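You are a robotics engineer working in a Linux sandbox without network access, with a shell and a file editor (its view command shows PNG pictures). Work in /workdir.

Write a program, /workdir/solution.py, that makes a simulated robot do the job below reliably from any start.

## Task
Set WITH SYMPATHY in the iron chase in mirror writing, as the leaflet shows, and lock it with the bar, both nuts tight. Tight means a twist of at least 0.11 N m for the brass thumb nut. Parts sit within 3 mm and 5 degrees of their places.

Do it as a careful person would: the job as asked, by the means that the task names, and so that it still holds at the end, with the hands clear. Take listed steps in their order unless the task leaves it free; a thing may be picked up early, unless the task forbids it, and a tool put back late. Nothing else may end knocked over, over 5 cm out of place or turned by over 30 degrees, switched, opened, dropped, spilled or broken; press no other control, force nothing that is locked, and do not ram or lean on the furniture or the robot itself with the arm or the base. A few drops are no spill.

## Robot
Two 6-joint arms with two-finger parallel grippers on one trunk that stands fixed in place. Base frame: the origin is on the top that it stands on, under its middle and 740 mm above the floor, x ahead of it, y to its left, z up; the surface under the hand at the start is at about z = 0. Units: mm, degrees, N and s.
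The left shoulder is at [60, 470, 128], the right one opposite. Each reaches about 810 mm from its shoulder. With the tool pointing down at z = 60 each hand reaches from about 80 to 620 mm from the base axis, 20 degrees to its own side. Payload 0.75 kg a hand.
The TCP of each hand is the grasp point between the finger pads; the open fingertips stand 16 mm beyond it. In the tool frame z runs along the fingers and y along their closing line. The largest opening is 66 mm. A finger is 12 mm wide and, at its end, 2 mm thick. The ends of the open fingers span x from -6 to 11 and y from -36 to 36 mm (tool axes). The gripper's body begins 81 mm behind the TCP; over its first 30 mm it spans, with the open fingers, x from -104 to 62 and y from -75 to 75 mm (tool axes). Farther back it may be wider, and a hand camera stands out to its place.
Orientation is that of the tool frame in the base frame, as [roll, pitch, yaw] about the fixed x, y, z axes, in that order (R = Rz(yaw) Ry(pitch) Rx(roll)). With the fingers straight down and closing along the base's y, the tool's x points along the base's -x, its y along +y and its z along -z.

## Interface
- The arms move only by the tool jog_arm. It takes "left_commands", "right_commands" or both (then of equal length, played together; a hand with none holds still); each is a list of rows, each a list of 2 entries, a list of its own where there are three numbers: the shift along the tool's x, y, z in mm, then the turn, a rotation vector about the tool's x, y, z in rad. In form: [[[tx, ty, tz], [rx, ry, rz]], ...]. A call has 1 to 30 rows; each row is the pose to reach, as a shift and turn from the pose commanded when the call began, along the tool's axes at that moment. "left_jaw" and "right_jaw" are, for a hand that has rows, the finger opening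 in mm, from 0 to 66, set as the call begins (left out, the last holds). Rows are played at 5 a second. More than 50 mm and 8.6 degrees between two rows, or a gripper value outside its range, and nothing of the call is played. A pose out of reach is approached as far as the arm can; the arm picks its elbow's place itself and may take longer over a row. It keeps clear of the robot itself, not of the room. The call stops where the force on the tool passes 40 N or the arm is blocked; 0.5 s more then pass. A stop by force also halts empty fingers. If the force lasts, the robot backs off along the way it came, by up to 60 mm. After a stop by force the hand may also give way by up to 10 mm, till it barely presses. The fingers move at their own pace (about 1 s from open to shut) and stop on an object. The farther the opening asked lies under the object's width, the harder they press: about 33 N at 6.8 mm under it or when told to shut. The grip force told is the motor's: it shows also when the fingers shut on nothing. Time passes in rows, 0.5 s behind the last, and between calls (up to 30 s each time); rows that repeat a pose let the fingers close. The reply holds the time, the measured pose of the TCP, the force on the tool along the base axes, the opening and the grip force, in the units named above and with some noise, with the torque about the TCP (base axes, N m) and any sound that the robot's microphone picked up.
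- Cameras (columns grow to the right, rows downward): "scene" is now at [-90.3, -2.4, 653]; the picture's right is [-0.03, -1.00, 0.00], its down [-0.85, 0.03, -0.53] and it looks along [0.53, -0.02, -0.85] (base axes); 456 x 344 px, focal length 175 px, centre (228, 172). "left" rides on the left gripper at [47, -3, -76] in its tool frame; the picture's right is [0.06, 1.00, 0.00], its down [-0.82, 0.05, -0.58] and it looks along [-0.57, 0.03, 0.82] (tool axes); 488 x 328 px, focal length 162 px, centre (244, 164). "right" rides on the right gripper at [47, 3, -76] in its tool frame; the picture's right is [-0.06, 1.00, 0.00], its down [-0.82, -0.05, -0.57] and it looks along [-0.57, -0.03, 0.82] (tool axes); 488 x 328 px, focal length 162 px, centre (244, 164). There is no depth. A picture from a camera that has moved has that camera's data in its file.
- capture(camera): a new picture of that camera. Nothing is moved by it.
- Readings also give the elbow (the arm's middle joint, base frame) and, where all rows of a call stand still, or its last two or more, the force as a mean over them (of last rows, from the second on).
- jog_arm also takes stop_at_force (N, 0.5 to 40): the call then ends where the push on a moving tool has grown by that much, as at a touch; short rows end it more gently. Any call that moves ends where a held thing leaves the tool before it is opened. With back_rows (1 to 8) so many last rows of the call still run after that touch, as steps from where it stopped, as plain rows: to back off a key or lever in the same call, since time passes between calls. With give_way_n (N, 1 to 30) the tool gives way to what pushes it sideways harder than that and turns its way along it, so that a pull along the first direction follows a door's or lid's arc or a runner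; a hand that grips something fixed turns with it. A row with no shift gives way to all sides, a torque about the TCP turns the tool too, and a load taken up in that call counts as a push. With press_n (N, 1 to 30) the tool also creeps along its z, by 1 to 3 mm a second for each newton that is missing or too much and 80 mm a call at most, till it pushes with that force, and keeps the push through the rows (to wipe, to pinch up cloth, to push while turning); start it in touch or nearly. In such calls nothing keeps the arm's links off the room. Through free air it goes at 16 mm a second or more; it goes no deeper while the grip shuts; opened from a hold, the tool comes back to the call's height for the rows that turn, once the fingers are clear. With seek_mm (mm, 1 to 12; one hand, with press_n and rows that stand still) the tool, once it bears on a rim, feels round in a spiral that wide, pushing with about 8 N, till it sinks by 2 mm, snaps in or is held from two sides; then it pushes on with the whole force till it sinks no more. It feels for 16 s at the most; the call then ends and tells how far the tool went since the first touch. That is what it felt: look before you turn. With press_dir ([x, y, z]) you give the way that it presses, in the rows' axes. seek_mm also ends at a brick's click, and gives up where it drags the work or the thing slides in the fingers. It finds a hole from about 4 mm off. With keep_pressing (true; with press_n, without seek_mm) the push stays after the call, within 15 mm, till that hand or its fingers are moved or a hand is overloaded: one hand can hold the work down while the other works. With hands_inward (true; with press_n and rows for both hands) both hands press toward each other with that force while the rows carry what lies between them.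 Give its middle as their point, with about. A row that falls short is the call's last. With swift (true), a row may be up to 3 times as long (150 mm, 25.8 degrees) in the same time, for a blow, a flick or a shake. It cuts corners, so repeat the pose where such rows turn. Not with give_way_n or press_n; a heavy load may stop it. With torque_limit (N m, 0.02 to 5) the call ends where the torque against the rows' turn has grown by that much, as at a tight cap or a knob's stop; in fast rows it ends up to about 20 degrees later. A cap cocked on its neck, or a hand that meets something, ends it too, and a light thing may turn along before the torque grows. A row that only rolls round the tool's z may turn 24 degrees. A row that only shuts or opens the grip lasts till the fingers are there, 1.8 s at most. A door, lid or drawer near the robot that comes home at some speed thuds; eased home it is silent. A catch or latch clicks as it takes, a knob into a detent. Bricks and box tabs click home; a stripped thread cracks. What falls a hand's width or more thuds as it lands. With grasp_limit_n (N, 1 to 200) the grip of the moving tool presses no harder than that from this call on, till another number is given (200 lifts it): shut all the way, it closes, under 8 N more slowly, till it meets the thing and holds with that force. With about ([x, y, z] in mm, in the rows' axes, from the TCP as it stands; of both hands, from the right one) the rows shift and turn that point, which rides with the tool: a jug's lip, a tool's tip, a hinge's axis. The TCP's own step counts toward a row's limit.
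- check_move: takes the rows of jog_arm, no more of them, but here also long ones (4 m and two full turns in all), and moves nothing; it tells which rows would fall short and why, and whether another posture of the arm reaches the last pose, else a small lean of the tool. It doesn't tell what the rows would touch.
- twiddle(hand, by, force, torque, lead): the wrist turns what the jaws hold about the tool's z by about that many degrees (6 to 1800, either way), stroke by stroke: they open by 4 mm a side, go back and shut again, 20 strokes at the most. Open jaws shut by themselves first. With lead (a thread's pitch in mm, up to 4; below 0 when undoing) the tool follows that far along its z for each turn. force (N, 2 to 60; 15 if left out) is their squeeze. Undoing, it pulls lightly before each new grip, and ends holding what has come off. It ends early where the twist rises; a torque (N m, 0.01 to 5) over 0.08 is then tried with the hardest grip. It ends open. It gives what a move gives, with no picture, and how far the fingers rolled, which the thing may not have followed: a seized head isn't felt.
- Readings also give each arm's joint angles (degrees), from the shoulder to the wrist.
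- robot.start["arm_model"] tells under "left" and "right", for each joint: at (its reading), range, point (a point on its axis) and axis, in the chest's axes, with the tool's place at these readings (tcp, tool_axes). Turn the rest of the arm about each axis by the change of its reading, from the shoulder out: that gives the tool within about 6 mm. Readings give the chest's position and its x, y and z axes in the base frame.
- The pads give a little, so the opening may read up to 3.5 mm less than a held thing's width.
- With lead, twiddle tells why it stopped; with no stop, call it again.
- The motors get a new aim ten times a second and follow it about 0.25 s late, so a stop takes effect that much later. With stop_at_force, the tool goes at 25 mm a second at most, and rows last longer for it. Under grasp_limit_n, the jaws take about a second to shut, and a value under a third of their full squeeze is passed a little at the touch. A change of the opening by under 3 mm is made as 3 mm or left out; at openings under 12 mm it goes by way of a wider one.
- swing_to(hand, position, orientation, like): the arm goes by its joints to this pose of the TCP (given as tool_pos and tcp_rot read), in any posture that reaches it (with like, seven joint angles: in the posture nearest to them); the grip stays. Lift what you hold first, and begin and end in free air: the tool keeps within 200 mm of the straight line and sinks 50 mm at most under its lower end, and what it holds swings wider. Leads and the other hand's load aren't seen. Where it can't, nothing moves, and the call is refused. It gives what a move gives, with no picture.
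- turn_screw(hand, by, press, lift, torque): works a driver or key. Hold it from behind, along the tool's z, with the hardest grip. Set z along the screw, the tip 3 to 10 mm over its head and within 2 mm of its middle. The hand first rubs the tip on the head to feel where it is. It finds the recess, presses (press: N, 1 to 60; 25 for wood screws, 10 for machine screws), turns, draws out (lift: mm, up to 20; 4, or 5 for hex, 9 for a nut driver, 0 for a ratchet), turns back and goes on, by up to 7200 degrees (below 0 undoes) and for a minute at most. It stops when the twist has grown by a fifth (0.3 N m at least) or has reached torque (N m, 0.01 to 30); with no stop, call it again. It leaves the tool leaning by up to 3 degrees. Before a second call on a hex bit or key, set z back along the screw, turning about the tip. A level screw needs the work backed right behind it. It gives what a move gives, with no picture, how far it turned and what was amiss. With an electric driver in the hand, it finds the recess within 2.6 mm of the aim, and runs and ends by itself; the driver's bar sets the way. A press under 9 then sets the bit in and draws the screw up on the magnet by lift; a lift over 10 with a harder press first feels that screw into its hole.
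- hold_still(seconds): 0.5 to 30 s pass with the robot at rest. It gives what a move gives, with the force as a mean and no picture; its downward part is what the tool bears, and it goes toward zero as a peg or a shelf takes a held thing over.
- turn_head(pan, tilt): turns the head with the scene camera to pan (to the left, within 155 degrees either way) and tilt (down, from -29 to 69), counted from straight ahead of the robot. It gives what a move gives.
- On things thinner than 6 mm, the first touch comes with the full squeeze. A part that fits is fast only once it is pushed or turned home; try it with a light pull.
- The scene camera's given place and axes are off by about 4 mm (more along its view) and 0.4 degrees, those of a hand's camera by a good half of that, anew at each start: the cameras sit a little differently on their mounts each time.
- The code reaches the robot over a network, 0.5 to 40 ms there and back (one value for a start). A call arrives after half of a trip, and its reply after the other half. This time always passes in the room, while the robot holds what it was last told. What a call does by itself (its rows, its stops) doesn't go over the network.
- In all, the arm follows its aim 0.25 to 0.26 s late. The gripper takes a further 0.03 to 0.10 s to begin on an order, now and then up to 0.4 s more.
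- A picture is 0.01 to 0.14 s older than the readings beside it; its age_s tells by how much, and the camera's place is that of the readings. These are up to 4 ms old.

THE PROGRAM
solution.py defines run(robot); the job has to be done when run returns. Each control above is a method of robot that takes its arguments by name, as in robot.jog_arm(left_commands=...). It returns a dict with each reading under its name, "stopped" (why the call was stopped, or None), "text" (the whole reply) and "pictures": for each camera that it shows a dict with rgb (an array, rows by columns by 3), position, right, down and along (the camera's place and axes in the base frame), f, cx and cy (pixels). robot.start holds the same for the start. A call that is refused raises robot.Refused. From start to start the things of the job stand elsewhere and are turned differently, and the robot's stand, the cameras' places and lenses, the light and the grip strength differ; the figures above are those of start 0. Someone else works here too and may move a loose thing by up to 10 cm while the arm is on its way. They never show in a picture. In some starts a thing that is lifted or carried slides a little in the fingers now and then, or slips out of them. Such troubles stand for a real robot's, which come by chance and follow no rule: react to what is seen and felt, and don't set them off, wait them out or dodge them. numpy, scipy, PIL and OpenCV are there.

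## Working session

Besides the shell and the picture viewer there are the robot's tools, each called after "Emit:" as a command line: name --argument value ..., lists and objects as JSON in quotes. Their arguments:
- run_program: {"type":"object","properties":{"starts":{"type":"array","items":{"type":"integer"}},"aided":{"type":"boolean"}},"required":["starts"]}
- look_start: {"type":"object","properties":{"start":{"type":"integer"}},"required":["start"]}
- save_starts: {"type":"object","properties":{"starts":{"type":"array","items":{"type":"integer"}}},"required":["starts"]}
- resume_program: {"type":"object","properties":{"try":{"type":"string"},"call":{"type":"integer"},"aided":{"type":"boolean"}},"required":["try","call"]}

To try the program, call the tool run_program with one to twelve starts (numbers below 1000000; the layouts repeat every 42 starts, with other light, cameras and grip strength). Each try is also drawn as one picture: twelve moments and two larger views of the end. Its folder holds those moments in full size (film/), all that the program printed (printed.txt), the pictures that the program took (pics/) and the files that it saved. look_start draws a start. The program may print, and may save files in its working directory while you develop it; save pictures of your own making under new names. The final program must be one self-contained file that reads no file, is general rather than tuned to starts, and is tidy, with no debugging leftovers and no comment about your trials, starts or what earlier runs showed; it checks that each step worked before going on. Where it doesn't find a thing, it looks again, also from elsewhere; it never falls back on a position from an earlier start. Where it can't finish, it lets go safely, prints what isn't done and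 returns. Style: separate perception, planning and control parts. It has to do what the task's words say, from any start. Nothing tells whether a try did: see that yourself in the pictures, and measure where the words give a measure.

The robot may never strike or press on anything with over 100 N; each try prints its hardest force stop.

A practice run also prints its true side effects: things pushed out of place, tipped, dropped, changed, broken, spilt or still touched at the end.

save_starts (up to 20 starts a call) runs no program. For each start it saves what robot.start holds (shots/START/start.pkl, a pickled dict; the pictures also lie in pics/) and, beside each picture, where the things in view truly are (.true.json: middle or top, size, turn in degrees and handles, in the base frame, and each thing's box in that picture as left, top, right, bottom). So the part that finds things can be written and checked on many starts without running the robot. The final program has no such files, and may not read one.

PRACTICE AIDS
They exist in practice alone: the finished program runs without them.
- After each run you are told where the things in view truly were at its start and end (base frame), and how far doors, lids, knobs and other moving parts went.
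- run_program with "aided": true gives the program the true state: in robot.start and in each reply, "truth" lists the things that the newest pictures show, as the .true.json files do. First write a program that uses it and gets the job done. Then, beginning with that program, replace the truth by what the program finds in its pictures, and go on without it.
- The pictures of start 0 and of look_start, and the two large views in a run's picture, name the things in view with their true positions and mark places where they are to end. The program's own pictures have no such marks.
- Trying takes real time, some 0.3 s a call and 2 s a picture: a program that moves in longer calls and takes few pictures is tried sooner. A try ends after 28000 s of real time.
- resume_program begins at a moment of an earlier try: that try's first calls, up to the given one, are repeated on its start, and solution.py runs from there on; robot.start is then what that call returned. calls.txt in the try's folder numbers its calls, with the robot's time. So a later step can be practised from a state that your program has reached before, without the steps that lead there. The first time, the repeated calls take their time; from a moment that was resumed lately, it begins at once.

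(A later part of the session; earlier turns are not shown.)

```bash
cd /workdir; cat dev/lg.sh; W=150 dev/lg.sh 31 134 '^ +(view|bring|at|shut|held|pick|down|rest|read|stances|chase|push)|^bench|^    [A-Za-z]+ +\[' | cut -c1-150 | head -120
```

```text
#!/bin/bash
# lg.sh run start [extra-exclude] : filtered log
F='seed|  view |^    [A-Za-z]+\(|settle|^bench|chase True|held m'
[ -n "$3" ] && F="$F|$3"
grep -v -E "$F" /workdir/runs/$(printf %03d $1)_start$2/dev.txt | cut -c1-${W:-170}
study H(-144.5,328.2,11.5) y-23 t180 m0.73 g79 v7F?
   -> A(-145.6,328.8,11.4) y-161 t90 m0.75 g129 v8F? A(-145.6,328.8,11.4) y-157 t90 m0.75 g129 v8F?
study T(-14.1,145.3,22.5) y114 t0 m0.45 g25 v7F?
   -> T(-14.1,145.0,22.5) y114 t0 m0.45 g33 v8F? T(-14.1,145.0,22.5) y114 t0 m0.45 g31 v8F?
study H(-165.5,-13.2,8.6) y-2 t179 m0.67 g71 v7?
   -> A(-166.4,-13.2,8.4) y-140 t90 m0.41 g5 v8? I(-162.7,-15.9,11.0) y-52 t122 m0.25 g-43 v8?
study H(-40.8,205.0,22.5) y158 t0 m0.47 g38 v7F?
   -> H(-41.1,205.1,22.5) y158 t0 m0.54 g105 v8F? H(-41.1,205.1,22.5) y158 t0 m0.54 g107 v8F?
move 0 butterfly(-177.1,-288.9,11.5) y-130 t0 m0.85 g284 v7F right cost 0.7 open 44 tilt 0 roll 0 direct
HOME 0 butterfly [-0.54  0.47 -0.    0.   -0.    0.01] t 140.2 cpu 26
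move 1 W(-177.1,307.7,11.5) y3 t0 m0.67 g170 v7F left cost 3.6 open 44 tilt 0 roll 0 direct
HOME 1 W [ 0.2   0.24 -0.    0.   -0.   -0.26] t 172.8 cpu 27
move 2 I(125.8,-165.7,22.5) y-156 t0 m0.81 g155 v7F right cost 1.2 open 44 tilt 10 roll 0 direct
HOME 2 I [-0.72  4.76 -0.    0.    0.    0.32] t 205.1 cpu 27
move 3 T(81.0,-220.6,22.5) y-180 t0 m0.84 g181 v7F right cost 0.6 open 44 tilt 10 roll 0 direct
HOME 3 T [-0.79  0.59 -0.    0.   -0.   -0.25] t 236.3 cpu 28
move 4 H(-78.9,-143.9,22.5) y-18 t0 m0.76 g160 v6F right cost 0.9 open 44 tilt 10 roll 0 direct
HOME 4 H [-0.82  0.26 -0.    0.    0.    0.03] t 260.1 cpu 28
move 5 butterfly(-18.0,394.1,22.5) y-66 t0 m0.84 g229 v7F left cost 0.3 open 44 tilt 0 roll 0 direct
trouble the chase is not where it was
TROUBLE the chase is not where it was
    home 0 butterfly(-5.2,-61.8,28.8) y-90 t0 m0.34 g-13 v3F? l0.30 [ 6.62  2.13 -0.  ] [6.62 2.13 0.  ]
    home 1 W(-11.4,-27.0,28.8) y-90 t0 m0.59 g59 v3F? l1.05 [ 0.34  0.03 -0.  ] [0.47 0.16 0.  ]
    home 2 I(-5.7,-6.5,28.8) y-92 t0 m0.40 g1 v3F? l0.09 [ 5.76 -0.43 -0.  ] [6.24 0.74 0.  ]
    home 3 T(-10.3,8.1,27.4) y-88 t5 m0.22 g-19 v3? l-0.06 [ 0.03 -1.54 -3.07] [2.78 0.19 0.2 ]
    home 4 H(-6.4,26.9,31.6) y-90 t4 m0.23 g-33 v3? l-0.33 [ 4.48 -2.59  1.64] [ 6.11 -2.08  4.05]
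    home 0 butterfly(-5.2,-63.9,28.8) y-90 t0 m0.66 g98 v4F? l0.76 [-0.67 -0.13 -0.  ] [-0.51 -0.02  0.  ]
    home 2 I(-5.4,-7.0,28.8) y-90 t0 m0.48 g15 v4F? l0.74 [-0.84 -0.48 -0.  ] [-0.77 -0.29  0.  ]
    home 3 T(-5.2,8.4,28.8) y-90 t0 m0.51 g25 v4F? l0.89 [-0.63 -0.49 -0.  ] [-0.61 -0.46  0.  ]
    home 4 H(-5.0,29.8,28.8) y-90 t0 m0.47 g28 v4F? l0.76 [-0.5   0.38 -0.  ] [-0.42  0.48  0.  ]
mend []
move 5 butterfly(45.9,225.3,22.5) y-120 t0 m0.90 g47 v1F left cost 0.3 open 44 tilt 0 roll 0 direct
HOME 5 butterfly [ 0.85  0.6   0.    0.   -0.    0.22] t 332.2 cpu 33
move 6 strip(107.0,295.2,17.4) y61 t0 m0.87 g249 v7F left cost 0.9 open 28 tilt 0 roll 0 direct
HOME 6 strip [ 3.04 -1.49 -0.    0.03 -0.36 -0.69] t 388.5 cpu 34
move 7 S(-114.8,217.1,22.5) y-122 t0 m0.56 g88 v7F left cost 2.6 open 44 tilt 20 roll 0 direct
HOME 7 S [ 1.63  0.43 -0.    0.    0.   -0.18] t 417.9 cpu 35
move 8 Y(9.0,-282.7,22.5) y90 t0 m0.89 g192 v7F right cost 0.4 open 44 tilt 0 roll 0 direct
INJECT 8 Y [-15.9   47.94  45.14   0.     0.   -30.25] t 436.0
trouble injected drop
search Y [-74.4  -13.71  93.41]
TROUBLE injected drop
move 8 Y(-74.2,-11.6,28.8) y-121 t0 m0.90 g109 v3F right cost 1.2 open 35 tilt 10 roll 0 [ 92.  -75.   22.5]
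    home 0 butterfly(-5.1,-63.9,28.8) y-90 t0 m0.72 g70 v3F? l0.69 [-0.79 -0.03 -0.  ] [-0.59  0.1   0.  ]
    home 1 W(-4.4,-24.8,30.6) y-91 t1 m0.35 g-11 v3? l0.50 [-0.3   1.79  1.6 ] [0.41 2.89 2.09]
    home 2 I(-5.4,-6.7,28.8) y-92 t0 m0.61 g27 v3F? l0.68 [-1.14 -0.4  -0.  ] [-0.8   0.42  0.  ]
    home 3 T(-4.0,10.0,27.1) y-89 t8 m0.50 g13 v3? l0.40 [-0.85  0.21 -4.11] [1.82 2.41 0.81]
    home 4 H(-5.4,29.5,28.8) y-91 t0 m0.55 g25 v3F? l0.61 [-1.19 -0.1  -0.  ] [-0.66  0.6   0.  ]
    home 5 butterfly(-2.1,63.0,28.8) y-91 t0 m0.53 g25 v3F? l0.72 [ 1.94  0.21 -0.  ] [2.87 0.85 0.  ]
    home 7 S(-46.6,-75.3,28.8) y-89 t0 m0.27 g-28 v3F? l0.57 [ 1.67  1.7  -0.  ] [1.97 2.2  0.  ]
    home 1 W(-23.1,-26.9,28.8) y-91 t0 m0.62 g84 v4F? l1.12 [-6.43  0.02 -0.  ] [-5.96  0.5   0.  ]
    home 3 T(-11.7,10.6,28.8) y-91 t0 m0.31 g-22 v4F? l0.55 [ 5.16  1.77 -0.  ] [5.42 2.17 0.  ]
    home 7 S(-65.7,-76.1,28.8) y-86 t0 m0.38 g-7 v4F? l0.62 [-5.52  0.03 -0.  ] [-4.15  2.23  0.  ]
mend [1, 3, 7]
study W(-16.5,-27.1,28.8) y-90 t0 m0.85 g47 v1F
   -> W(-11.6,-27.3,28.8) y-90 t0 m0.42 g8 v4F? W(-9.7,-32.3,31.7) y-119 t90 m0.32 g-19 v4F?
move 1 strip(-35.9,-1.4,23.7) y-1 t0 m0.86 g30 v1F right cost 5.2 open 28 tilt 10 roll 0 [ -92.  -200.    17.4]
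search strip [-35.92  -1.39  23.7 ]
study butterfly(-22.0,63.2,28.8) y-91 t0 m0.55 g82 v7F?
   -> butterfly(-21.9,63.2,28.8) y-91 t0 m0.53 g92 v8F? butterfly(-10.3,48.5,24.8) y106 t175 m0.26 g-43 v8?
study A(-164.5,37.6,8.5) y-1 t179 m0.47 g18 v6?
   -> A(-164.9,37.2,7.7) y35 t89 m0.44 g17 v8? W(-168.0,37.7,8.5) y89 t178 m0.44 g20 v8?
study T(-33.7,145.2,22.5) y110 t0 m0.42 g10 v7F?
   -> T(-33.9,145.4,22.5) y114 t0 m0.54 g89 v8F? I(-32.8,142.4,22.5) y-68 t0 m0.38 g-8 v8F?
study I(-177.3,36.4,11.5) y-180 t180 m0.39 g-1 v7F?
   -> I(-178.7,37.4,8.8) y1 t178 m0.32 g-25 v8? P(-164.2,38.0,9.7) y99 t90 m0.61 g65 v8F?
study T(-13.9,144.9,22.5) y114 t0 m0.55 g72 v7F?
   -> T(-14.0,144.9,22.5) y114 t0 m0.51 g70 v8F? T(-14.1,144.9,22.5) y114 t0 m0.51 g69 v8F?
study H(-40.9,204.9,22.5) y158 t0 m0.50 g48 v7F?
   -> H(-41.0,205.1,22.5) y157 t0 m0.55 g106 v8F H(-41.0,205.1,22.5) y157 t0 m0.55 g106 v8F
trouble the strip was not where it had been seen
TROUBLE the strip was not where it had been seen
move 1 strip(-44.6,0.5,23.7) y-1 t0 m0.61 g70 v7F right cost 1.5 open 28 tilt 0 roll 0 [ -92.  -200.    17.4]
move 1 S(-76.4,-76.6,28.8) y-90 t0 m0.75 g124 v7F right cost 1.6 open 44 tilt 0 roll 0 [  46.  -225.    22.5]
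study A(-145.7,328.8,11.4) y-66 t90 m0.79 g63 v6F?
   -> A(-145.7,328.7,11.4) y65 t90 m0.73 g98 v8F? A(-145.7,328.7,11.4) y67 t90 m0.73 g98 v8F?
study P(-164.2,38.0,9.7) y99 t90 m0.61 g65 v8F?
   -> T(-164.5,37.4,9.4) y-56 t90 m0.51 g54 v8F? T(-164.5,37.4,9.4) y129 t90 m0.52 g55 v8F?
    home 0 butterfly(-5.1,-63.9,28.8) y-90 t0 m0.86 g125 v3F? l0.91 [ 7.84 -0.02 -0.01] [8.1  0.15 0.01]
    home 0 butterfly(-5.1,-63.9,28.8) y-90 t0 m0.86 g182 v4F? l0.97 [ 8.6  -0.03 -0.01] [8.75 0.07 0.01]
mend [0]
study butterfly(-14.5,-64.0,28.8) y-90 t0 m0.91 g48 v1F
   -> butterfly(-5.2,-64.0,28.8) y-90 t0 m0.63 g91 v4F butterfly(-4.9,-53.1,26.3) y-90 t179 m0.39 g-0 v4?
study T(-14.0,144.9,22.5) y114 t0 m0.51 g70 v8F?
   -> T(-13.9,145.0,22.5) y114 t0 m0.49 g62 v8F? I(-15.2,148.7,20.5) y114 t179 m0.45 g24 v8?
move 0 A(-145.7,328.7,11.4) y67 t90 m0.73 g98 v8F? left cost 2.8 open 44 tilt 0 roll 0 [-92.   325.    22.43]
study A(-90.9,323.5,22.4) y-62 t90 m0.53 g12 v1F?
   -> A(-90.2,323.0,22.4) y132 t90 m0.68 g88 v4F? A(-90.2,323.0,22.4) y138 t90 m0.68 g88 v4F?
study butterfly(-5.6,-61.9,34.2) y88 t125 m0.54 g28 v5?
   -> butterfly(-5.6,-64.2,34.0) y-92 t126 m0.38 g-8 v8? None
study A(-164.4,38.0,8.2) y179 t179 m0.46 g22 v7?
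   -> A(-164.9,37.3,7.7) y26 t89 m0.48 g42 v8? P(-164.5,37.7,9.7) y46 t90 m0.54 g71 v8F?
study P(-164.5,37.7,9.7) y46 t90 m0.54 g71 v8F?
   -> P(-164.5,37.7,9.7) y81 t90 m0.43 g17 v8F? H(-178.4,34.2,11.5) y-58 t180 m0.24 g-71 v8F?
study bar(-132.1,156.7,13.2) y0 t23 m0.37 g-12 v7?
   -> bar(-132.5,156.8,13.0) y0 t22 m0.26 g-75 v8? bar(-130.2,171.6,14.4) y-57 t85 m0.18 g-92 v8?
mend []
study bar(-132.8,287.0,11.5) y-1 t29 m0.37 g-12 v7?
   -> bar(-133.0,293.4,11.6) y-1 t27 m0.17 g-94 v8? bar(-132.5,272.0,11.2) y0 t34 m0.26 g-58 v8?
study butterfly(-8.8,-62.3,31.6) y89 t163 m0.48 g18 v6?
   -> butterfly(-4.6,-63.9,28.8) y-91 t0 m0.54 g71 v8F? butterfly(-4.3,-39.6,23.0) y98 t173 m0.30 g-23 v8?
study bar(-131.8,246.2,5.3) y-0 t13 m0.40 g2 v6?
   -> bar(-126.6,242.6,5.1) y0 t12 m0.19 g-46 v8? bar(-132.6,268.6,9.0) y-0 t26 m0.30 g-46 v8?
study butterfly(-6.6,-62.7,33.8) y89 t134 m0.53 g32 v6?
   -> butterfly(-6.7,-64.3,33.6) y-90 t135 m0.38 g-7 v8? butterfly(-2.4,-36.5,28.8) y-92 t180 m0.30 g-32 v8F?
study butterfly(-0.6,61.4,28.8) y-90 t0 m0.54 g40 v7F?
   -> butterfly(-0.2,63.5,28.8) y-90 t0 m0.53 g58 v8F? butterfly(-3.8,53.5,30.9) y-96 t155 m0.27 g-44 v8?
move 0 butterfly(-0.2,63.5,28.8) y-90 t0 m0.53 g58 v8F? right cost 2.4 open 44 tilt 10 roll 0 direct
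search butterfly [-0.21 63.53 28.8 ]
study bar(29.8,36.1,31.9) y0 t19 m0.41 g3 v3?
   -> bar(29.9,38.2,31.6) y0 t19 m0.31 g-42 v6? bar(30.5,18.1,24.4) y-0 t2 m0.36 g-18 v6?
study bar(-125.8,128.9,39.3) y0 t10 m0.38 g-7 v5?
   -> bar(-125.7,126.6,39.6) y0 t9 m0.23 g-95 v8? bar(-129.3,146.0,19.1) y-0 t10 m0.34 g-34 v8?
study bar(-132.8,221.7,12.2) y0 t23 m0.35 g-24 v7?
   -> bar(-126.8,224.8,12.4) y-0 t26 m0.16 g-110 v8? bar(-134.1,238.3,8.6) y3 t84 m0.15 g-93 v8?
study butterfly(-5.6,-62.8,29.9) y89 t120 m0.50 g31 v7?
   -> butterfly(-5.2,-63.0,29.3) y89 t120 m0.39 g-4 v8? butterfly(1.6,-44.6,32.2) y-81 t109 m0.27 g-46 v8?
study butterfly(-6.0,12.3,28.8) y90 t180 m0.60 g42 v6F?
   -> butterfly(-2.5,12.2,28.8) y88 t180 m0.38 g-7 v8F? butterfly(-6.8,-0.9,28.8) y86 t180 m0.29 g-41 v8F?
study H(-183.6,38.2,8.5) y-1 t179 m0.53 g30 v7?
```

```bash
cd /workdir; grep -n -E "^    chase|^move|^mend|^HOME|TROUBLE" runs/031_start134/dev.txt | cut -c1-110 | sed -n 1,75p; cat dev/replay.py | head -40; cat dev/crop.py | head -30
```

```text
76:    chase(-42.4,0.2,20.3) y0 t0 m0.86 g445 v7F 
94:move 0 butterfly(-177.1,-288.9,11.5) y-130 t0 m0.85 g284 v7F right cost 0.7 open 44 tilt 0 roll 0 direct
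100:    chase True 0 46 47 47 m0.86 [-42.38   0.07] 0.04
105:    chase True 0 54 53 53 m0.87 [-42.41  -0.  ] 0.04
107:HOME 0 butterfly [-0.54  0.47 -0.    0.   -0.    0.01] t 140.2 cpu 26
108:move 1 W(-177.1,307.7,11.5) y3 t0 m0.67 g170 v7F left cost 3.6 open 44 tilt 0 roll 0 direct
115:    chase False 2 9 13 24 m0.70 [-48.46  -0.15] -0.37
120:    chase False 1 16 24 25 m0.64 [-49.25  -0.11] -0.24
122:HOME 1 W [ 0.2   0.24 -0.    0.   -0.   -0.26] t 172.8 cpu 27
123:move 2 I(125.8,-165.7,22.5) y-156 t0 m0.81 g155 v7F right cost 1.2 open 44 tilt 10 roll 0 direct
131:    chase True 2 4 8 26 m0.76 [-41.73   0.2 ] 0.09
134:    chase True 1 21 29 29 m0.82 [-42.13   0.39] -0.30
136:HOME 2 I [-0.72  4.76 -0.    0.    0.    0.32] t 205.1 cpu 27
137:move 3 T(81.0,-220.6,22.5) y-180 t0 m0.84 g181 v7F right cost 0.6 open 44 tilt 10 roll 0 direct
144:    chase True 1 38 52 52 m0.80 [-41.96   0.18] 0.10
149:    chase True 0 44 46 46 m0.82 [-41.94   0.2 ] 0.09
151:HOME 3 T [-0.79  0.59 -0.    0.   -0.   -0.25] t 236.3 cpu 28
152:move 4 H(-78.9,-143.9,22.5) y-18 t0 m0.76 g160 v6F right cost 0.9 open 44 tilt 10 roll 0 direct
158:    chase True 0 57 57 58 m0.84 [-41.93   0.23] 0.09
163:    chase True 0 63 67 67 m0.83 [-41.94   0.23] 0.09
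165:HOME 4 H [-0.82  0.26 -0.    0.    0.    0.03] t 260.1 cpu 28
166:move 5 butterfly(-18.0,394.1,22.5) y-66 t0 m0.84 g229 v7F left cost 0.3 open 44 tilt 0 roll 0 direct
173:    chase True 0 -2 2 2 m0.32 [-41.92   0.23] 0.09
178:TROUBLE the chase is not where it was
182:    chase False 1 23 30 28 m0.63 [-42.26   0.16] 0.10
183:    chase False 2 6 11 20 m0.55 [-47.98  -0.01] -0.11
184:    chase True 1 53 62 61 m0.91 [-49.3    0.23] -0.08
193:    chase True 0 43 42 41 m0.67 [-49.29   0.27] -0.08
194:    chase True 2 41 48 92 m0.90 [-42.14   0.34] -0.04
195:    chase True 0 43 45 45 m0.80 [-42.14   0.31] -0.04
200:mend []
201:move 5 butterfly(45.9,225.3,22.5) y-120 t0 m0.90 g47 v1F left cost 0.3 open 44 tilt 0 roll 0 direct
207:    chase True 1 -2 4 5 m0.45 [-41.49  -0.15] -0.15
213:    chase True 0 4 4 0 m0.45 [-41.49  -0.14] -0.15
215:HOME 5 butterfly [ 0.85  0.6   0.    0.   -0.    0.22] t 332.2 cpu 33
216:move 6 strip(107.0,295.2,17.4) y61 t0 m0.87 g249 v7F left cost 0.9 open 28 tilt 0 roll 0 direct
221:    chase False 1 -3 6 7 m0.54 [-40.87  -0.68] -0.18
227:    chase False 0 11 11 11 m0.59 [-40.88  -0.68] -0.18
229:    chase False 2 -26 14 30 m0.61 [-43.5    0.52] 0.04
234:    chase True 1 30 35 30 m0.65 [-43.24   0.22] -0.06
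236:    chase False 0 19 23 23 m0.53 [-43.34   0.24] -0.06
241:    chase True 0 36 36 36 m0.66 [-43.32   0.26] -0.06
243:    chase False 0 27 31 31 m0.59 [-43.36   0.28] -0.06
248:    chase True 0 36 35 35 m0.66 [-43.32   0.28] -0.06
250:HOME 6 strip [ 3.04 -1.49 -0.    0.03 -0.36 -0.69] t 388.5 cpu 34
251:move 7 S(-114.8,217.1,22.5) y-122 t0 m0.56 g88 v7F left cost 2.6 open 44 tilt 20 roll 0 direct
260:    chase False 2 5 19 24 m0.64 [-51.02  -0.47] -0.04
265:    chase False 1 16 25 26 m0.62 [-51.93  -0.39] -0.01
267:HOME 7 S [ 1.63  0.43 -0.    0.    0.   -0.18] t 417.9 cpu 35
268:move 8 Y(9.0,-282.7,22.5) y90 t0 m0.89 g192 v7F right cost 0.4 open 44 tilt 0 roll 0 direct
280:    chase True 1 15 22 26 m0.57 [-51.99   0.1 ] -0.00
281:    chase True 2 20 26 36 m0.66 [-48.03   0.19] -0.10
292:    chase(-48.0,0.2,20.3) y-0 t0 m0.86 g445 v7F 
310:TROUBLE injected drop
311:move 8 Y(-74.2,-11.6,28.8) y-121 t0 m0.90 g109 v3F right cost 1.2 open 35 tilt 10 roll 0 [ 92.  -75.   22.
321:    chase True 2 6 5 37 m0.76 [-42.03   0.14] 0.05
322:    chase True 0 59 58 58 m0.84 [-41.98   0.17] 0.05
323:    chase True 0 8 13 13 m0.49 [-42.01   0.12] 0.05
334:    chase False 2 -7 1 14 m0.52 [-48.3   -0.38] 0.09
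335:    chase True 2 1 3 21 m0.64 [-54.5   -0.03] 0.06
336:    chase True 0 33 35 40 m0.74 [-54.51   0.08] 0.06
340:mend [1, 3, 7]
346:move 1 strip(-35.9,-1.4,23.7) y-1 t0 m0.86 g30 v1F right cost 5.2 open 28 tilt 10 roll 0 [ -92.  -200.    
354:    chase True 1 20 26 26 m0.56 [-55.28  -0.15] -0.20
355:    chase True 1 26 41 41 m0.67 [-54.24  -0.13] 0.01
386:    chase(-54.2,-0.1,20.3) y0 t0 m0.86 g445 v7F 
409:    chase True 1 27 36 36 m0.64 [-55.21   0.36] 0.01
410:    chase False 1 -13 13 14 m0.47 [-53.82   0.46] -0.02
457:    chase(-53.8,0.5,20.3) y-0 t0 m0.86 g445 v7F 
490:    chase True 0 10 14 15 m0.46 [-53.81   0.36] -0.02
491:    chase True 2 -4 10 17 m0.54 [-49.4    0.07] -0.25
538:    chase(-49.4,0.1,20.3) y-0 t0 m0.86 g445 v7F 
553:TROUBLE the strip was not where it had been seen
554:move 1 strip(-44.6,0.5,23.7) y-1 t0 m0.61 g70 v7F right cost 1.5 open 28 tilt 0 roll 0 [ -92.  -200.    17
566:move 1 S(-76.4,-76.6,28.8) y-90 t0 m0.75 g124 v7F right cost 1.6 open 44 tilt 0 roll 0 [  46.  -225.    22
import sys,glob; sys.path.insert(0,'/workdir/dev')
from data import *
import sol
class End(Exception): pass
class Replay:
    class Refused(Exception): pass
    def __init__(s,d,stop=None):
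        s.L=[e for e in load(d) if not e[0].startswith('note')]; s.start=s.L[0][2]; s.i=1; s.stop=stop
    def note(s,*a,**k): pass
    def __getattr__(s,name):
        def f(**k):
            if name=='check_move' and (s.i>=len(s.L) or not s.L[s.i][0].endswith('check_move')): return {'text':'ok'}
            while name!='check_move' and s.i<len(s.L) and s.L[s.i][0].endswith('check_move'): s.i+=1
            if s.i>=len(s.L) or (s.stop and s.i>=s.stop): raise End()
            n,_,r=s.L[s.i]; s.i+=1
            if n=='refused:'+name: raise s.Refused(r)
            if n!=name: raise End(f'diverged at {s.i}: {n} vs {name}')
            return r
        return f
def rundir(n,st=None): return sorted(glob.glob(f'/workdir/runs/{int(n):03d}_start{"*" if st is None else st}'))[0]
def views(d):
    L=load(d); V=[]; i=0
    for n,k,r in L:
        if not n.startswith('note'): i+=1
        if isinstance(r,dict) and 'clock' in r: clock=r['clock']
        if n=='capture': last=r['pictures'].get(k['camera'])
        if n=='note:view':
            v=View(last['rgb'],k['frame'],k['lens']); v.__dict__.update({a:b for a,b in k.items() if a not in('frame','lens')}); v.call=i-1; v.clock=clock; V.append(v)
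    cast={h:np.median([c for c in (v.colour_cast() for v in V if v.hand==h) if c is not None] or [np.ones(3)],0) for h in ('left','right')}
    for v in V: v.classify(cast[v.hand],v.mount,v.opening)
    return V
def pic(v,parts=(),s=2,labels=False,solids=[]):
    im=cv2.resize(PAL[v.labels] if labels else np.uint8(255*(v.rgb/255.)**.75),None,fx=s,fy=s,interpolation=cv2.INTER_CUBIC)
    for p in parts:
        for q in np.int32((v.project(apply(p.frame,visible_edges(v,p.shape.edges,p.frame,solids+(p.solids() if len(p.shape.boxes)>1 else []))[:,:3]))*s-.5)*8): cv2.circle(im,tuple(map(int,q)),8,(255,0,0),-1,cv2.LINE_AA,3)
    return im[::-1,::-1]
if __name__=='__main__':
    # replay.py run start t0 t1 [out] : pictures between two clock times
    V=[v for v in views(rundir(sys.argv[1],sys.argv[2])) if float(sys.argv[3])<=v.clock<=float(sys.argv[4])]
    print([(v.clock,v.kind,v.call) for v in V]); s=float(sys.argv[5]) if len(sys.argv)>5 else 1
# crop.py run start t0 t1 [size] : central crops of pictures between two clock times, several runs separated by '/'
import sys; sys.path.insert(0,'/workdir/dev')
from replay import *
ims=[]
for a in ' '.join(sys.argv[1:]).split('/'):
    a=a.split()
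    V=[v for v in views(rundir(a[0],a[1])) if float(a[2])<=v.clock<=float(a[3])]
    print([(v.clock,v.kind,v.call) for v in V])
    for v in V:
        im=pic(v,s=3); ims.append(im[3*70:3*250,3*124:3*364])
montage(ims[:6],2 if len(ims)<5 else 3,'/workdir/tmp/o.png')
```

```bash
cd /workdir; cat src/30_camera.py
```

```text
# ======================================================================================================
# Perception: cameras and the mat
# ======================================================================================================

def reported_pose(picture):
    left, _, right = np.linalg.svd(np.array([picture['right'], picture['down'], picture['along']]).T)
    return pose(left @ right, picture['position'])


class View:
    """A picture with its camera's pose and lens (focal length and centre)."""

    def __init__(self, rgb, frame, lens):
        self.rgb, self.frame, self.lens = rgb, frame, np.array(lens, float)
        smooth = cv2.GaussianBlur(rgb.astype(np.float32), (0, 0), 1.0) + 4
        red, green, blue = np.moveaxis(smooth, -1, 0)
        self.green = (green > 1.25 * red) & (green > 1.02 * blue) & (green > 25)
        self.pale = (smooth.min(-1) > 0.72 * smooth.max(-1)) & (green > 85)

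    def rays(self, pixels):
        flat = (pixels - self.lens[1:]) / self.lens[0]
        return np.concatenate([flat, np.ones(flat.shape[:-1] + (1,))], -1)

    def on_level(self, pixels, height):
        rays = self.rays(pixels) @ self.frame[:3, :3].T
        reach = (height - self.frame[2, 3]) / np.minimum(rays[..., 2], -1e-3)
        return self.frame[:3, 3] + rays * reach[..., None]

    def project(self, points):
        local = (points - self.frame[:3, 3]) @ self.frame[:3, :3]
        return self.lens[1:] + self.lens[0] * local[..., :2] / np.maximum(local[..., 2:], 0.1)

    def colour_cast(self):
        """The gains of red, green and blue that give the mat its true colour; None without enough mat."""
        mat = self.rgb[::3, ::3][self.green[::3, ::3]] + 2.0
        return np.exp([-0.42, 0, -0.21]) / np.median(mat / mat[:, 1:2], axis=0) if len(mat) > 800 else None

    def classify(self, balance, mount, opening):
        """Gives each pixel a colour class and a tone; it is hidden where the fingers are."""
        self.balance = balance
        smooth = (cv2.GaussianBlur(self.rgb.astype(np.float32), (0, 0), 0.8) + 2) * np.float32(balance)
        red, yellow = np.log(smooth[..., 0] / smooth[..., 1]), np.log(smooth[..., 1] / smooth[..., 2])
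        warm = red + 0.12 * np.maximum(yellow, 0) > 0.1
        labels = np.where(red < -0.2, MAT, PLAIN).astype(np.uint8)
        corners = self.frame[:3, :3].T @ (np.c_[rectangle(*MAT_HALF - 3), [MAT_TOP] * 4] - self.frame[:3, 3]).T
        rays = self.rays(lattice(np.arange(0.0, labels.shape[1], 4), np.arange(0.0, labels.shape[0], 4)) + 2)
        over_mat = (rays @ np.cross(corners.T, np.roll(corners.T, -1, axis=0)).T > 0).all(1)
        over_mat = cv2.resize(np.uint8(over_mat).reshape(-1, labels.shape[0] // 4).T, labels.shape[::-1])
        labels[(labels == PLAIN) & (over_mat > 0)] = STEEL
        labels[warm] = WOOD
        labels[ndimage.binary_fill_holes(warm) & ~warm & (red > -0.1) & (cv2.blur(np.float32(warm), (21, 21)) > 0.4)] = WOOD
        labels[(red > -0.15) & (yellow > np.interp(smooth[..., 1], (160, 215, 240), (0.68, 0.55, 0.17)))] = BRASS
        for side in (-1, 1):
            outline = np.int32(self.project(apply(self.frame @ inverse(mount), (FINGER + (0, opening / 2, 0)) * (1, side, 1))))
            cv2.fillPoly(labels, [outline], HIDDEN)
            cv2.polylines(labels, [outline], True, HIDDEN, 5)
        labels[:2] = labels[-2:] = labels[:, :2] = labels[:, -2:] = HIDDEN
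        shine = np.log(smooth[..., 1] / np.median(np.r_[smooth[labels == MAT][::9, 1], 80]))
        self.labels, self.tones = labels, np.float16(np.clip(np.where(labels == STEEL, shine / 0.5, yellow / 0.42), 0, 1))
        self.scenery = self.green = self.pale = None

    def outline(self, part):
        """The pixels within the outline of a part's corners."""
        hull = cv2.convexHull(np.int32(np.clip(self.project(part.corners), -2e3, 2e3)))
        return cv2.fillConvexPoly(np.zeros(self.labels.shape, np.uint8), hull, 1) > 0

    def labels_at(self, points, image=None):
        columns, rows = np.clip(self.project(points), 0, np.array(self.labels.shape[::-1]) - 1).astype(int).T
        return (self.labels if image is None else image)[rows, columns]


def mat_misfit(view, mats, stride):
    """For each mat pose (x, y, yaw): how many pixels are green beside that mat or pale upon it."""
    rows, columns = np.mgrid[0:view.green.shape[0]:stride, 0:view.green.shape[1]:stride].reshape(2, -1)
    points = view.on_level(np.c_[columns, rows] + 0.5, MAT_TOP)
    near = np.linalg.norm(points - view.frame[:3, 3], axis=1) < 2.8 * view.frame[2, 3]
    green, pale = points[near & view.green[rows, columns]], points[near & view.pale[rows, columns]]

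    def beyond(some, mat):
        return (np.abs((some[:, :2] - mat[:2]) @ rz(mat[2])[:2, :2]) - MAT_HALF).max(1, initial=-1e3)

    return np.array([(beyond(green, mat) > 1).sum() + (beyond(pale, mat) < -1).sum() for mat in mats])


def find_mat(picture):
    """The mat's frame in the robot's base frame, from a scene picture; None if it isn't in view."""
    view = View(picture['rgb'], reported_pose(picture), (picture['f'], picture['cx'], picture['cy']))
    solid = cv2.morphologyEx(view.green.astype(np.uint8), cv2.MORPH_OPEN, np.ones((3, 3), np.uint8))
    labels, count = ndimage.label(ndimage.binary_dilation(solid, iterations=4))
    if count == 0:
        return None
    rows, columns = np.nonzero(solid * (labels == np.bincount(labels[solid > 0]).argmax()))
    if len(rows) < 2500:
        return None
    points = view.on_level(np.c_[columns, rows] + 0.5, MAT_TOP)[:, :2]
    corners = cv2.boxPoints(cv2.minAreaRect(points.astype(np.float32)))
    across = min(corners[1] - corners[0], corners[2] - corners[1], key=np.linalg.norm)
    mat = np.r_[corners.mean(0), np.arctan(across[1] / across[0])]
    for step in (32, 16, 8, 4, 2, 2, 1):
        choices = mat + lattice(*[(0, -1, 1)] * 3) * [step / 2, step, step / 800]
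        mat = choices[mat_misfit(view, choices, 1).argmin()]
    return pose(rz(mat[2]), (mat[0], mat[1], 0))


class GridFit:
    """Finds a hand camera's pose from the lines printed on the mat."""

    def __init__(self, view):
        self.view = view
        grey = view.rgb.astype(np.float32) @ np.float32([0.3, 0.5, 0.2])
        grey = np.log(cv2.GaussianBlur(grey, (0, 0), 1.1) + 4)
        gx, gy = cv2.Sobel(grey, -1, 1, 0) / 8, cv2.Sobel(grey, -1, 0, 1) / 8
        xx, yy, xy = (cv2.Sobel(grey, -1, *order) / 4 for order in ((2, 0), (0, 2), (1, 1)))
        ridge = np.maximum(np.hypot((xx - yy) / 2, xy) - (xx + yy) / 2, 0)
        angle = np.arctan2(cv2.GaussianBlur(-xy * ridge, (0, 0), 2),
                           cv2.GaussianBlur((yy - xx) / 2 * ridge, (0, 0), 2)) / 2
        nx, ny = np.cos(angle), np.sin(angle)
        crest = -(xx * nx * nx + 2 * xy * nx * ny + yy * ny * ny)
        offset = (gx * nx + gy * ny) / np.maximum(crest, 1e-6)
        inner = cv2.erode(view.green.astype(np.uint8), np.ones((9, 9), np.uint8))
        crest = (crest * inner * (np.abs(offset) < 0.6))[2:-2, 2:-2]
        rows, columns = np.nonzero(crest > 0.004)
        order = np.argsort(-crest[rows, columns])[:2000]
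        self.weight = np.minimum(crest[rows, columns][order] / 0.03, 1)
        at = (rows[order] + 2, columns[order] + 2)
        self.pixels = np.c_[at[1] + offset[at] * nx[at], at[0] + offset[at] * ny[at]] + 0.5
        self.tangents = np.c_[ny[at], -nx[at]]

    def _marks(self):
        """Each mark's ray, the axis that its line crosses, its place on that axis and its weight."""
        view = self.view
        points = view.on_level(self.pixels, MAT_TOP)
        along = np.abs(unit(view.on_level(self.pixels + self.tangents, MAT_TOP) - points))
        axis = (along[:, 0] > along[:, 1]).astype(int)
        near = np.linalg.norm(points - view.frame[:3, 3], axis=1) < 3.2 * (view.frame[2, 3] - MAT_TOP)
        weight = self.weight * near * (along.max(1) > 0.93)
        return view.rays(self.pixels), axis, points[np.arange(len(axis)), axis], weight

    def search(self, angle, depth):
        """Turns and lifts the camera, within these bounds, till the marks fall on a regular grid."""
        frame = self.view.frame
        rays, axis, _, weight = self._marks()
        rays = unit(rays) @ frame[:3, :3].T
        used = np.nonzero((weight > 0) & (rays[:, 2] < -0.45))[0][:600]
        rays, axis, weight = rays[used].astype(np.float32), axis[used], weight[used].astype(np.float32)
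        height = frame[2, 3] - MAT_TOP
        count = int(np.ceil(angle / (np.clip(200 / height, 0.8, 1.4) * DEG)))
        turns = lattice(*[np.linspace(-angle, angle, 2 * count + 1)] * 3)
        turns = Rotation.from_rotvec(turns[np.linalg.norm(turns, axis=1) <= 1.2 * angle]).as_matrix()
        turned = rays @ turns.astype(np.float32).transpose(0, 2, 1)
        slope = np.where(axis == 0, turned[..., 0], turned[..., 1]) / -turned[..., 2]
        families = np.c_[weight * (axis == 0), weight * (axis == 1)]
        lifts = np.linspace(-depth, depth, 2 * int(np.ceil(depth / 4)) + 1)
        scores = []
        for lift in lifts:
            phase = slope * np.float32((height + lift) * 2 * np.pi / GRID_PITCH)
            scores.append(np.hypot(np.cos(phase) @ families, np.sin(phase) @ families).sum(1))
        i, j = np.unravel_index(np.argmax(scores), (len(lifts), len(turns)))
        self.view.frame = pose(turns[j] @ frame[:3, :3], frame[:3, 3] + lifts[i] * UP)

    def choose_cell(self, expected, spread):
        """Slides the camera onto the grid; the mat's outline and the expected place say which cell."""
        _, axis, place, weight = self._marks()
        wave = -weight * np.exp(2j * np.pi * place / GRID_PITCH)
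        slide = np.array([-np.angle(wave[axis == k].sum()) for k in (0, 1)]) * GRID_PITCH / (2 * np.pi)
        slides = slide + lattice(*[(-GRID_PITCH, 0, GRID_PITCH)] * 2)
        cost = mat_misfit(self.view, np.c_[-slides, np.zeros(len(slides))], 4) / 4
        cost = cost + (((self.view.frame[:2, 3] + slides - expected[:2, 3]) / spread) ** 2).sum(1) / 2
        self.view.frame = shift(*slides[cost.argmin()]) @ self.view.frame

    def refine(self, expected, covariance):
        """Fits the pose. Returns the number of marks that fit and their information on pose and lens."""
        view, prior = self.view, np.linalg.inv(covariance)
        for width in (2.5, 1.5, 1.0, 0.7, 0.5, 0.5):
            rays, axis, place, weight = self._marks()
            rotation, origin, each = view.frame[:3, :3], view.frame[:3, 3], np.arange(len(axis))
            normal = np.zeros_like(rays)
            normal[each, axis] = origin[2] - MAT_TOP
            normal[:, 2] = (np.floor(place / GRID_PITCH) + 0.5) * GRID_PITCH - origin[axis]
            local, outer = normal @ rotation, rays @ rotation.T
            scale = view.lens[0] / np.hypot(local[:, 0], local[:, 1])
            error = scale * (local * rays).sum(1)
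            slopes = np.zeros((len(axis), 9))
            slopes[each, axis] = -outer[:, 2]
            slopes[:, 2] = outer[each, axis]
            slopes[:, 3:6] = np.cross(outer, normal)
            slopes[:, 6:] = -np.c_[(local[:, :2] * rays[:, :2]).sum(1), local[:, :2]] / view.lens[0]
            slopes *= scale[:, None]
            trust = weight / (1 + (error / width) ** 2) ** 2 / 0.6 ** 2
            information = slopes.T @ (slopes * trust[:, None])
            pull = prior @ difference(expected, view.frame) - slopes[:, :6].T @ (trust * error)
            view.frame = nudged(view.frame, np.linalg.solve(information[:6, :6] + prior, pull))
        fitting = (weight > 0) & (np.abs(error) < 0.7)
        share = weight[fitting].sum() / max(weight.sum(), 1e-9)
        count = min((fitting & (axis == 0)).sum(), (fitting & (axis == 1)).sum()) if share > 0.5 else 0
        lens_pull = -slopes[:, 6:].T @ (trust * error)
        return count, information, lens_pull


class Calibration:
    """Learns from hand pictures where an arm's tool and camera truly are for given joint readings."""

    OFFSETS, GAINS, BASE, MOUNT, LENS = slice(0, 6), slice(6, 12), slice(12, 18), slice(18, 24), slice(24, 27)
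    SPREAD = np.r_[np.array([1.2, 0.8, 0.8, 3, 2, 2.5]) * DEG, [0.003] * 6, [8, 8, 2], np.array([0.25, 0.25, 0.4]) * DEG,
                   [2.5] * 3, [0.25 * DEG] * 3, [1.2, 0.7, 0.7]]
    SCATTER = np.diag(np.r_[[0.4] * 3, [0.12 * DEG] * 3] ** 2)

    def __init__(self, chain, base, mount, lens, posture):
        self.chain, self.posture = chain, posture
        self.given_base, self.given_mount, self.given_lens = base @ shift(*chain.shoulder), mount, np.array(lens)
        self.values = np.zeros(len(self.SPREAD))
        self.covariance = np.diag(self.SPREAD ** 2)
        self.sightings, self.finger_sightings, self.casts = [], [], []
        self._unpack()

    def _unpack(self):
        self.shoulder = nudged(self.given_base, self.values[self.BASE])
        self.base = self.shoulder @ shift(*-self.chain.shoulder)
        self.mount = nudged(self.given_mount, self.values[self.MOUNT])
        self.lens = self.given_lens + self.values[self.LENS]

    def _true_joints(self, joints):
        return joints + self.values[self.OFFSETS] + self.values[self.GAINS] * (joints - self.posture)

    def tool(self, joints):
        return self.base @ self.chain.forward(self._true_joints(joints))

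    def joints(self, tool):
        """The readings at which the tool truly has this pose."""
        true, gains = self.chain.solve(inverse(self.base) @ tool), self.values[self.GAINS]
        return (true - self.values[self.OFFSETS] + gains * self.posture) / (1 + gains)

    def _camera(self, joints):
        """The camera's pose, and how it and the lens change with each of the values."""
        tool, axes, pivots = self.chain.links(self._true_joints(joints))
        tool, axes, pivots = self.base @ tool, axes @ self.base[:3, :3].T, apply(self.base, pivots)
        camera = tool @ self.mount
        slopes = np.zeros((9, len(self.values)))
        slopes[:6, self.OFFSETS] = np.c_[np.cross(axes, camera[:3, 3] - pivots), axes].T
        slopes[:6, self.GAINS] = slopes[:6, self.OFFSETS] * (joints - self.posture)
        slopes[:6, self.BASE] = np.eye(6)
        slopes[:3, 15:18] = np.cross(np.eye(3), camera[:3, 3] - self.shoulder[:3, 3]).T
        slopes[:6, self.MOUNT] = np.kron(np.eye(2), tool[:3, :3])
        slopes[6:, self.LENS] = np.eye(3)
        return camera, slopes

    def _solve(self):
        information = np.diag(self.SPREAD ** -2)
        pull = -information @ self.values
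        for joints, frame, lens, weight in self.sightings:
            camera, slopes = self._camera(joints)
            error = np.r_[difference(frame, camera), lens - self.lens]
            weighted = slopes.T @ weight / (1 + error @ weight @ error / 40)
            information, pull = information + weighted @ slopes, pull + weighted @ error
        for fingers, weight in self.finger_sightings:
            seen = self.mount @ fingers
            slopes = np.zeros((6, len(self.values)))
            slopes[:, self.MOUNT] = np.eye(6)
            slopes[:3, 21:24] = np.cross(np.eye(3), seen[:3, 3] - self.mount[:3, 3]).T
            information = information + slopes.T @ weight @ slopes
            pull = pull + slopes.T @ weight @ difference(np.eye(4), seen)
        self.covariance = np.linalg.inv(information)
        self.values = self.values + self.covariance @ pull
        self._unpack()

    def _find_fingers(self, view, opening):
        """Learns how the camera sits on the hand from the outline of the empty fingers."""
        inside = View(view.rgb, self.mount, self.lens)
        inside.labels, inside.balance = np.full(view.rgb.shape[:2], PLAIN), np.ones(3)
        reaches = (2.5, 1.5) if self.finger_sightings else (14, 10, 6, 4, 2.5, 1.5)
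        fingers = fit_edges(Part(fingers_shape(opening), np.eye(4)), [inside], [], reaches, [4] * 3 + [0.4 * DEG] * 3)
        if fingers.match > 0.6:
            scatter = 0.3 * np.linalg.pinv(fingers.information) + np.diag([0.3] * 3 + [0.8 * DEG] * 3) ** 2
            self.finger_sightings.append((inverse(self.mount) @ fingers.frame, np.linalg.inv(scatter)))
            self._solve()

    def _place(self, view, covariance, learn):
        spread, expected = np.sqrt(np.diag(covariance)), view.frame
        grid = GridFit(view)
        if len(grid.pixels) < 100:
            return False
        if spread[3:].max() > 0.3 * DEG:
            grid.search(min(3.5 * spread[3:].max(), 8 * DEG), min(3.5 * spread[2], 24))
        grid.choose_cell(expected, spread[:2] + 1)
        count, information, lens_pull = grid.refine(expected, 4 * covariance)
        error = difference(view.frame, expected)
        if count < 40 or error @ np.linalg.solve(covariance, error) > 70:
            view.frame = expected
            return False
        if learn and count >= 100 and len(self.sightings) < 45:
            measured = np.linalg.inv(information + np.diag([1e-3] * 6 + [0.02] * 3))
            step = measured[:, 6:] @ lens_pull
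            measured[:6, :6] += self.SCATTER
            self.sightings.append((view.joints, nudged(view.frame, step), view.lens + step[6:], np.linalg.inv(measured)))
            for _ in range(6 if len(self.sightings) < 6 else 1):
                self._solve()
        return True

    def locate(self, picture, opening, learn=True):
        """Makes a labelled view of a hand picture, placed by the mat's grid where enough of that is seen."""
        view = View(picture['rgb'], None, self.lens)
        view.calibration, view.picture, view.opening = self, picture, opening
        if learn and opening > 45 and len(self.finger_sightings) < 12:
            self._find_fingers(view, opening)
        view.joints = self.chain.solve(reported_pose(picture) @ inverse(self.given_mount))
        view.frame, slopes = self._camera(view.joints)
        view.located = self._place(view, (slopes @ self.covariance @ slopes.T)[:6, :6] + 2 * self.SCATTER, learn)
        self.casts += [cast for cast in [view.colour_cast()] if cast is not None]
        view.classify(np.median(self.casts or [np.ones(3)], axis=0), self.mount, opening)
        return view
```

```bash
cd /workdir; grep -n -E "^  view" runs/031_start134/dev.txt | cut -c1-130 | sed -n 1,62p; python3 dev/replay.py 31 134 0 18 1
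```

```text
1:  view left [ -8.14 309.13 135.22] True 1 [-0.06  0.25 -0.15 -0.05  0.05  0.  ]
2:  view left [ 30.74 399.75 135.82] False 1 [-0. -0. -0. -0. -0.  0.]
3:  view left [-58.74 329.9  136.68] False 1 [ 0.  0. -0.  0.  0. -0.]
4:  view left [ 59.36 268.1  133.86] False 1 [ 0.  0. -0. -0.  0.  0.]
5:  view right [ -19.99 -311.01  134.5 ] True 1 [-0.04  0.13  0.17  0.13  0.16  0.05]
6:  view right [  30.29 -400.    135.28] True 2 [ 0.65  0.78 -0.64 -0.3   0.05 -0.01]
7:  view right [ -60.04 -330.15  136.72] True 3 [ 0.06  0.12 -0.09 -0.    0.03 -0.01]
8:  view right [  59.37 -270.48  135.84] True 4 [-1.06 -0.33 -0.57  0.17  0.12 -0.05]
9:  view right [ -68.06 -116.97  123.87] True 5 [ 0.05 -0.28  0.27  0.1   0.13  0.05]
10:  view right [-119.44 -167.75  120.26] True 6 [0.48 0.14 0.65 0.05 0.13 0.  ]
11:  view right [-172.39 -273.99  120.24] True 7 [ 0.11  0.08  0.51  0.05  0.01 -0.02]
12:  view right [ 137.6  -374.02  119.2 ] True 8 [ 0.07  0.92  0.02 -0.11 -0.13  0.06]
13:  view right [ 138.31 -324.79  121.24] True 9 [-0.96  0.87 -0.06 -0.08 -0.09 -0.  ]
14:  view right [ 32.65 -63.7  118.53] True 10 [-0.04  1.64  0.16  0.25 -0.1   0.1 ]
15:  view right [ 33.99 -14.19 117.73] True 11 [-1.    1.07  0.33  0.08 -0.02 -0.04]
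16:  view right [-68.06 -13.73 118.6 ] True 12 [ 0.16 -0.01  0.03  0.09 -0.03  0.03]
17:  view right [-121.41   42.33  122.75] True 13 [0.42 0.08 0.74 0.04 0.27 0.03]
18:  view right [-121.2  -429.93  119.67] True 14 [ 0.35 -0.01  0.4   0.04  0.14 -0.03]
19:  view left [-122.68  403.49  120.79] True 2 [ 0.02 -0.29 -0.2   0.2   0.32 -0.05]
20:  view left [-122.22  301.24  119.2 ] True 3 [ 0.01 -0.18 -0.44 -0.    0.05 -0.05]
21:  view left [-170.79  195.68  122.02] True 4 [ 0.   -0.02  0.78 -0.07  0.21  0.09]
22:  view left [-120.34  194.97  120.16] False 4 [ 0.  0. -0.  0. -0.  0.]
23:  view left [ 89.45  91.56 119.36] False 4 [ 0.  0. -0.  0.  0.  0.]
24:  view left [138.   456.2  118.75] True 5 [-0.55 -0.47 -0.99 -0.03  0.    0.03]
25:  view left [139.11 351.04 120.65] True 6 [-0.95  0.48 -0.25 -0.09 -0.14 -0.03]
26:  view left [ 86.19  90.6  118.17] False 6 [-0.  0. -0.  0.  0.  0.]
55:  view left [-96.44 321.75  79.79] True 7 [ 0.15  1.02 -0.71  0.18  0.07 -0.08]
56:  view left [-173.45  297.66   81.07] True 8 [-1.    0.23 -0.11  0.08  0.1   0.01]
57:  view left [-120.65  294.41   78.27] True 9 [ 0.33 -0.23 -0.02  0.03 -0.06 -0.08]
60:  view left [  6.84 169.1   78.4 ] True 10 [-0.51  0.02 -0.58 -0.04 -0.07 -0.04]
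61:  view left [  7.01 169.17  78.51] True 11 [-0.04  0.37 -0.17 -0.22  0.05 -0.  ]
62:  view right [-97.31 119.87  78.79] True 15 [ 0.38  1.07  0.07  0.04  0.03 -0.03]
65:  view right [-145.88  -22.79   78.67] True 16 [ 0.08 -0.13  0.53 -0.15 -0.09  0.  ]
66:  view left [-168.55   29.42   77.59] False 11 [-0.  0. -0.  0. -0.  0.]
67:  view left [-142.42    3.68   78.71] False 11 [-0. -0. -0.  0.  0.  0.]
70:  view left [-17.12 221.93  79.51] True 12 [ 0.06  0.01 -0.17  0.17 -0.03 -0.23]
71:  view left [-93.29 222.12  80.04] True 13 [-0.1  -0.55 -0.87  0.58 -0.11 -0.  ]
72:  view left [ 31.32 171.59  79.19] True 14 [-0.14 -0.46 -0.15  0.14 -0.07  0.06]
179:  view left [-34.96  37.93  88.92] False 16 [ 0. -0. -0.  0.  0.  0.]
180:  view left [-30.38  38.94  88.64] False 16 [-0. -0. -0. -0. -0.  0.]
181:  view right [-33.03 -50.68  88.48] True 25 [ 0.69 -0.46 -0.06 -0.12  0.13 -0.02]
190:  view right [-42.4   10.33  90.21] True 26 [ 0.92  0.2   0.3   0.06 -0.01  0.  ]
191:  view right [-70.61   9.74  90.02] True 27 [-0.34  0.46 -0.21 -0.05  0.06  0.12]
192:  view right [ -9.06 -21.86  91.2 ] True 28 [ 0.49  0.32  0.05  0.17 -0.12  0.01]
277:  view right [-68.96 -38.15 118.93] True 30 [ 0.8  -0.29  0.26 -0.01  0.1  -0.03]
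278:  view right [-37.88 -38.12 119.58] True 31 [-0.22 -0.2  -0.3   0.05 -0.15  0.02]
279:  view right [-66.86 -37.37 120.17] True 32 [-0.31 -0.11 -0.07 -0.07 -0.07  0.03]
318:  view right [-38.24 -20.08 121.63] True 35 [-0.29 -0.   -0.03 -0.05 -0.1   0.02]
319:  view right [-39.46 -50.62  91.15] True 36 [ 0.69 -0.01 -0.06 -0.06  0.13 -0.02]
320:  view left [-39.63  40.16  89.85] True 24 [-0.41 -0.35 -0.22  0.13  0.01  0.01]
331:  view left [-31.36  38.7   89.62] False 24 [-0. -0. -0. -0.  0. -0.]
332:  view right [ -1.75 -21.15  92.29] True 37 [ 0.51  0.44 -0.15  0.17 -0.08  0.03]
333:  view right [-32.43 -53.05  90.05] True 38 [ 0.68 -0.21  0.18  0.02  0.14 -0.02]
341:  view right [ 25.48 -37.04  78.08] True 39 [ 0.33  0.47 -0.2   0.09 -0.02 -0.11]
342:  view left [23.79 -7.62 81.15] True 25 [-0.56 -0.27 -0.16  0.17 -0.15  0.07]
343:  view left [-98.23 -33.1   81.47] True 26 [-0.23 -0.09  0.18  0.26 -0.15  0.08]
349:  view right [-15.33 -14.69 119.62] True 41 [-0.61  0.39  0.25  0.06 -0.05 -0.03]
350:  view right [-15.18 -46.14 119.91] True 42 [-0.48  0.44  0.27  0.04  0.01 -0.02]
351:  view right [-77.82 -78.76 120.32] True 43 [ 0.61 -0.42  0.27  0.02  0.13 -0.01]
352:  view right [-15.74  19.32 120.15] True 44 [-0.5   0.02 -0.29 -0.15  0.01 -0.  ]
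353:  view right [-81.02  19.07 119.22] True 45 [-0.18  0.1  -0.09 -0.09  0.02 -0.01]
400:  view right [-71.76 -54.92 120.26] True 45 [ 0.33 -0.12  0.11  0.   -0.03 -0.05]
[(6.7, 'survey', 5), (9.2, 'survey', 7), (10.9, 'survey', 10), (13.1, 'survey', 13), (16.7, 'survey', 16)]
```

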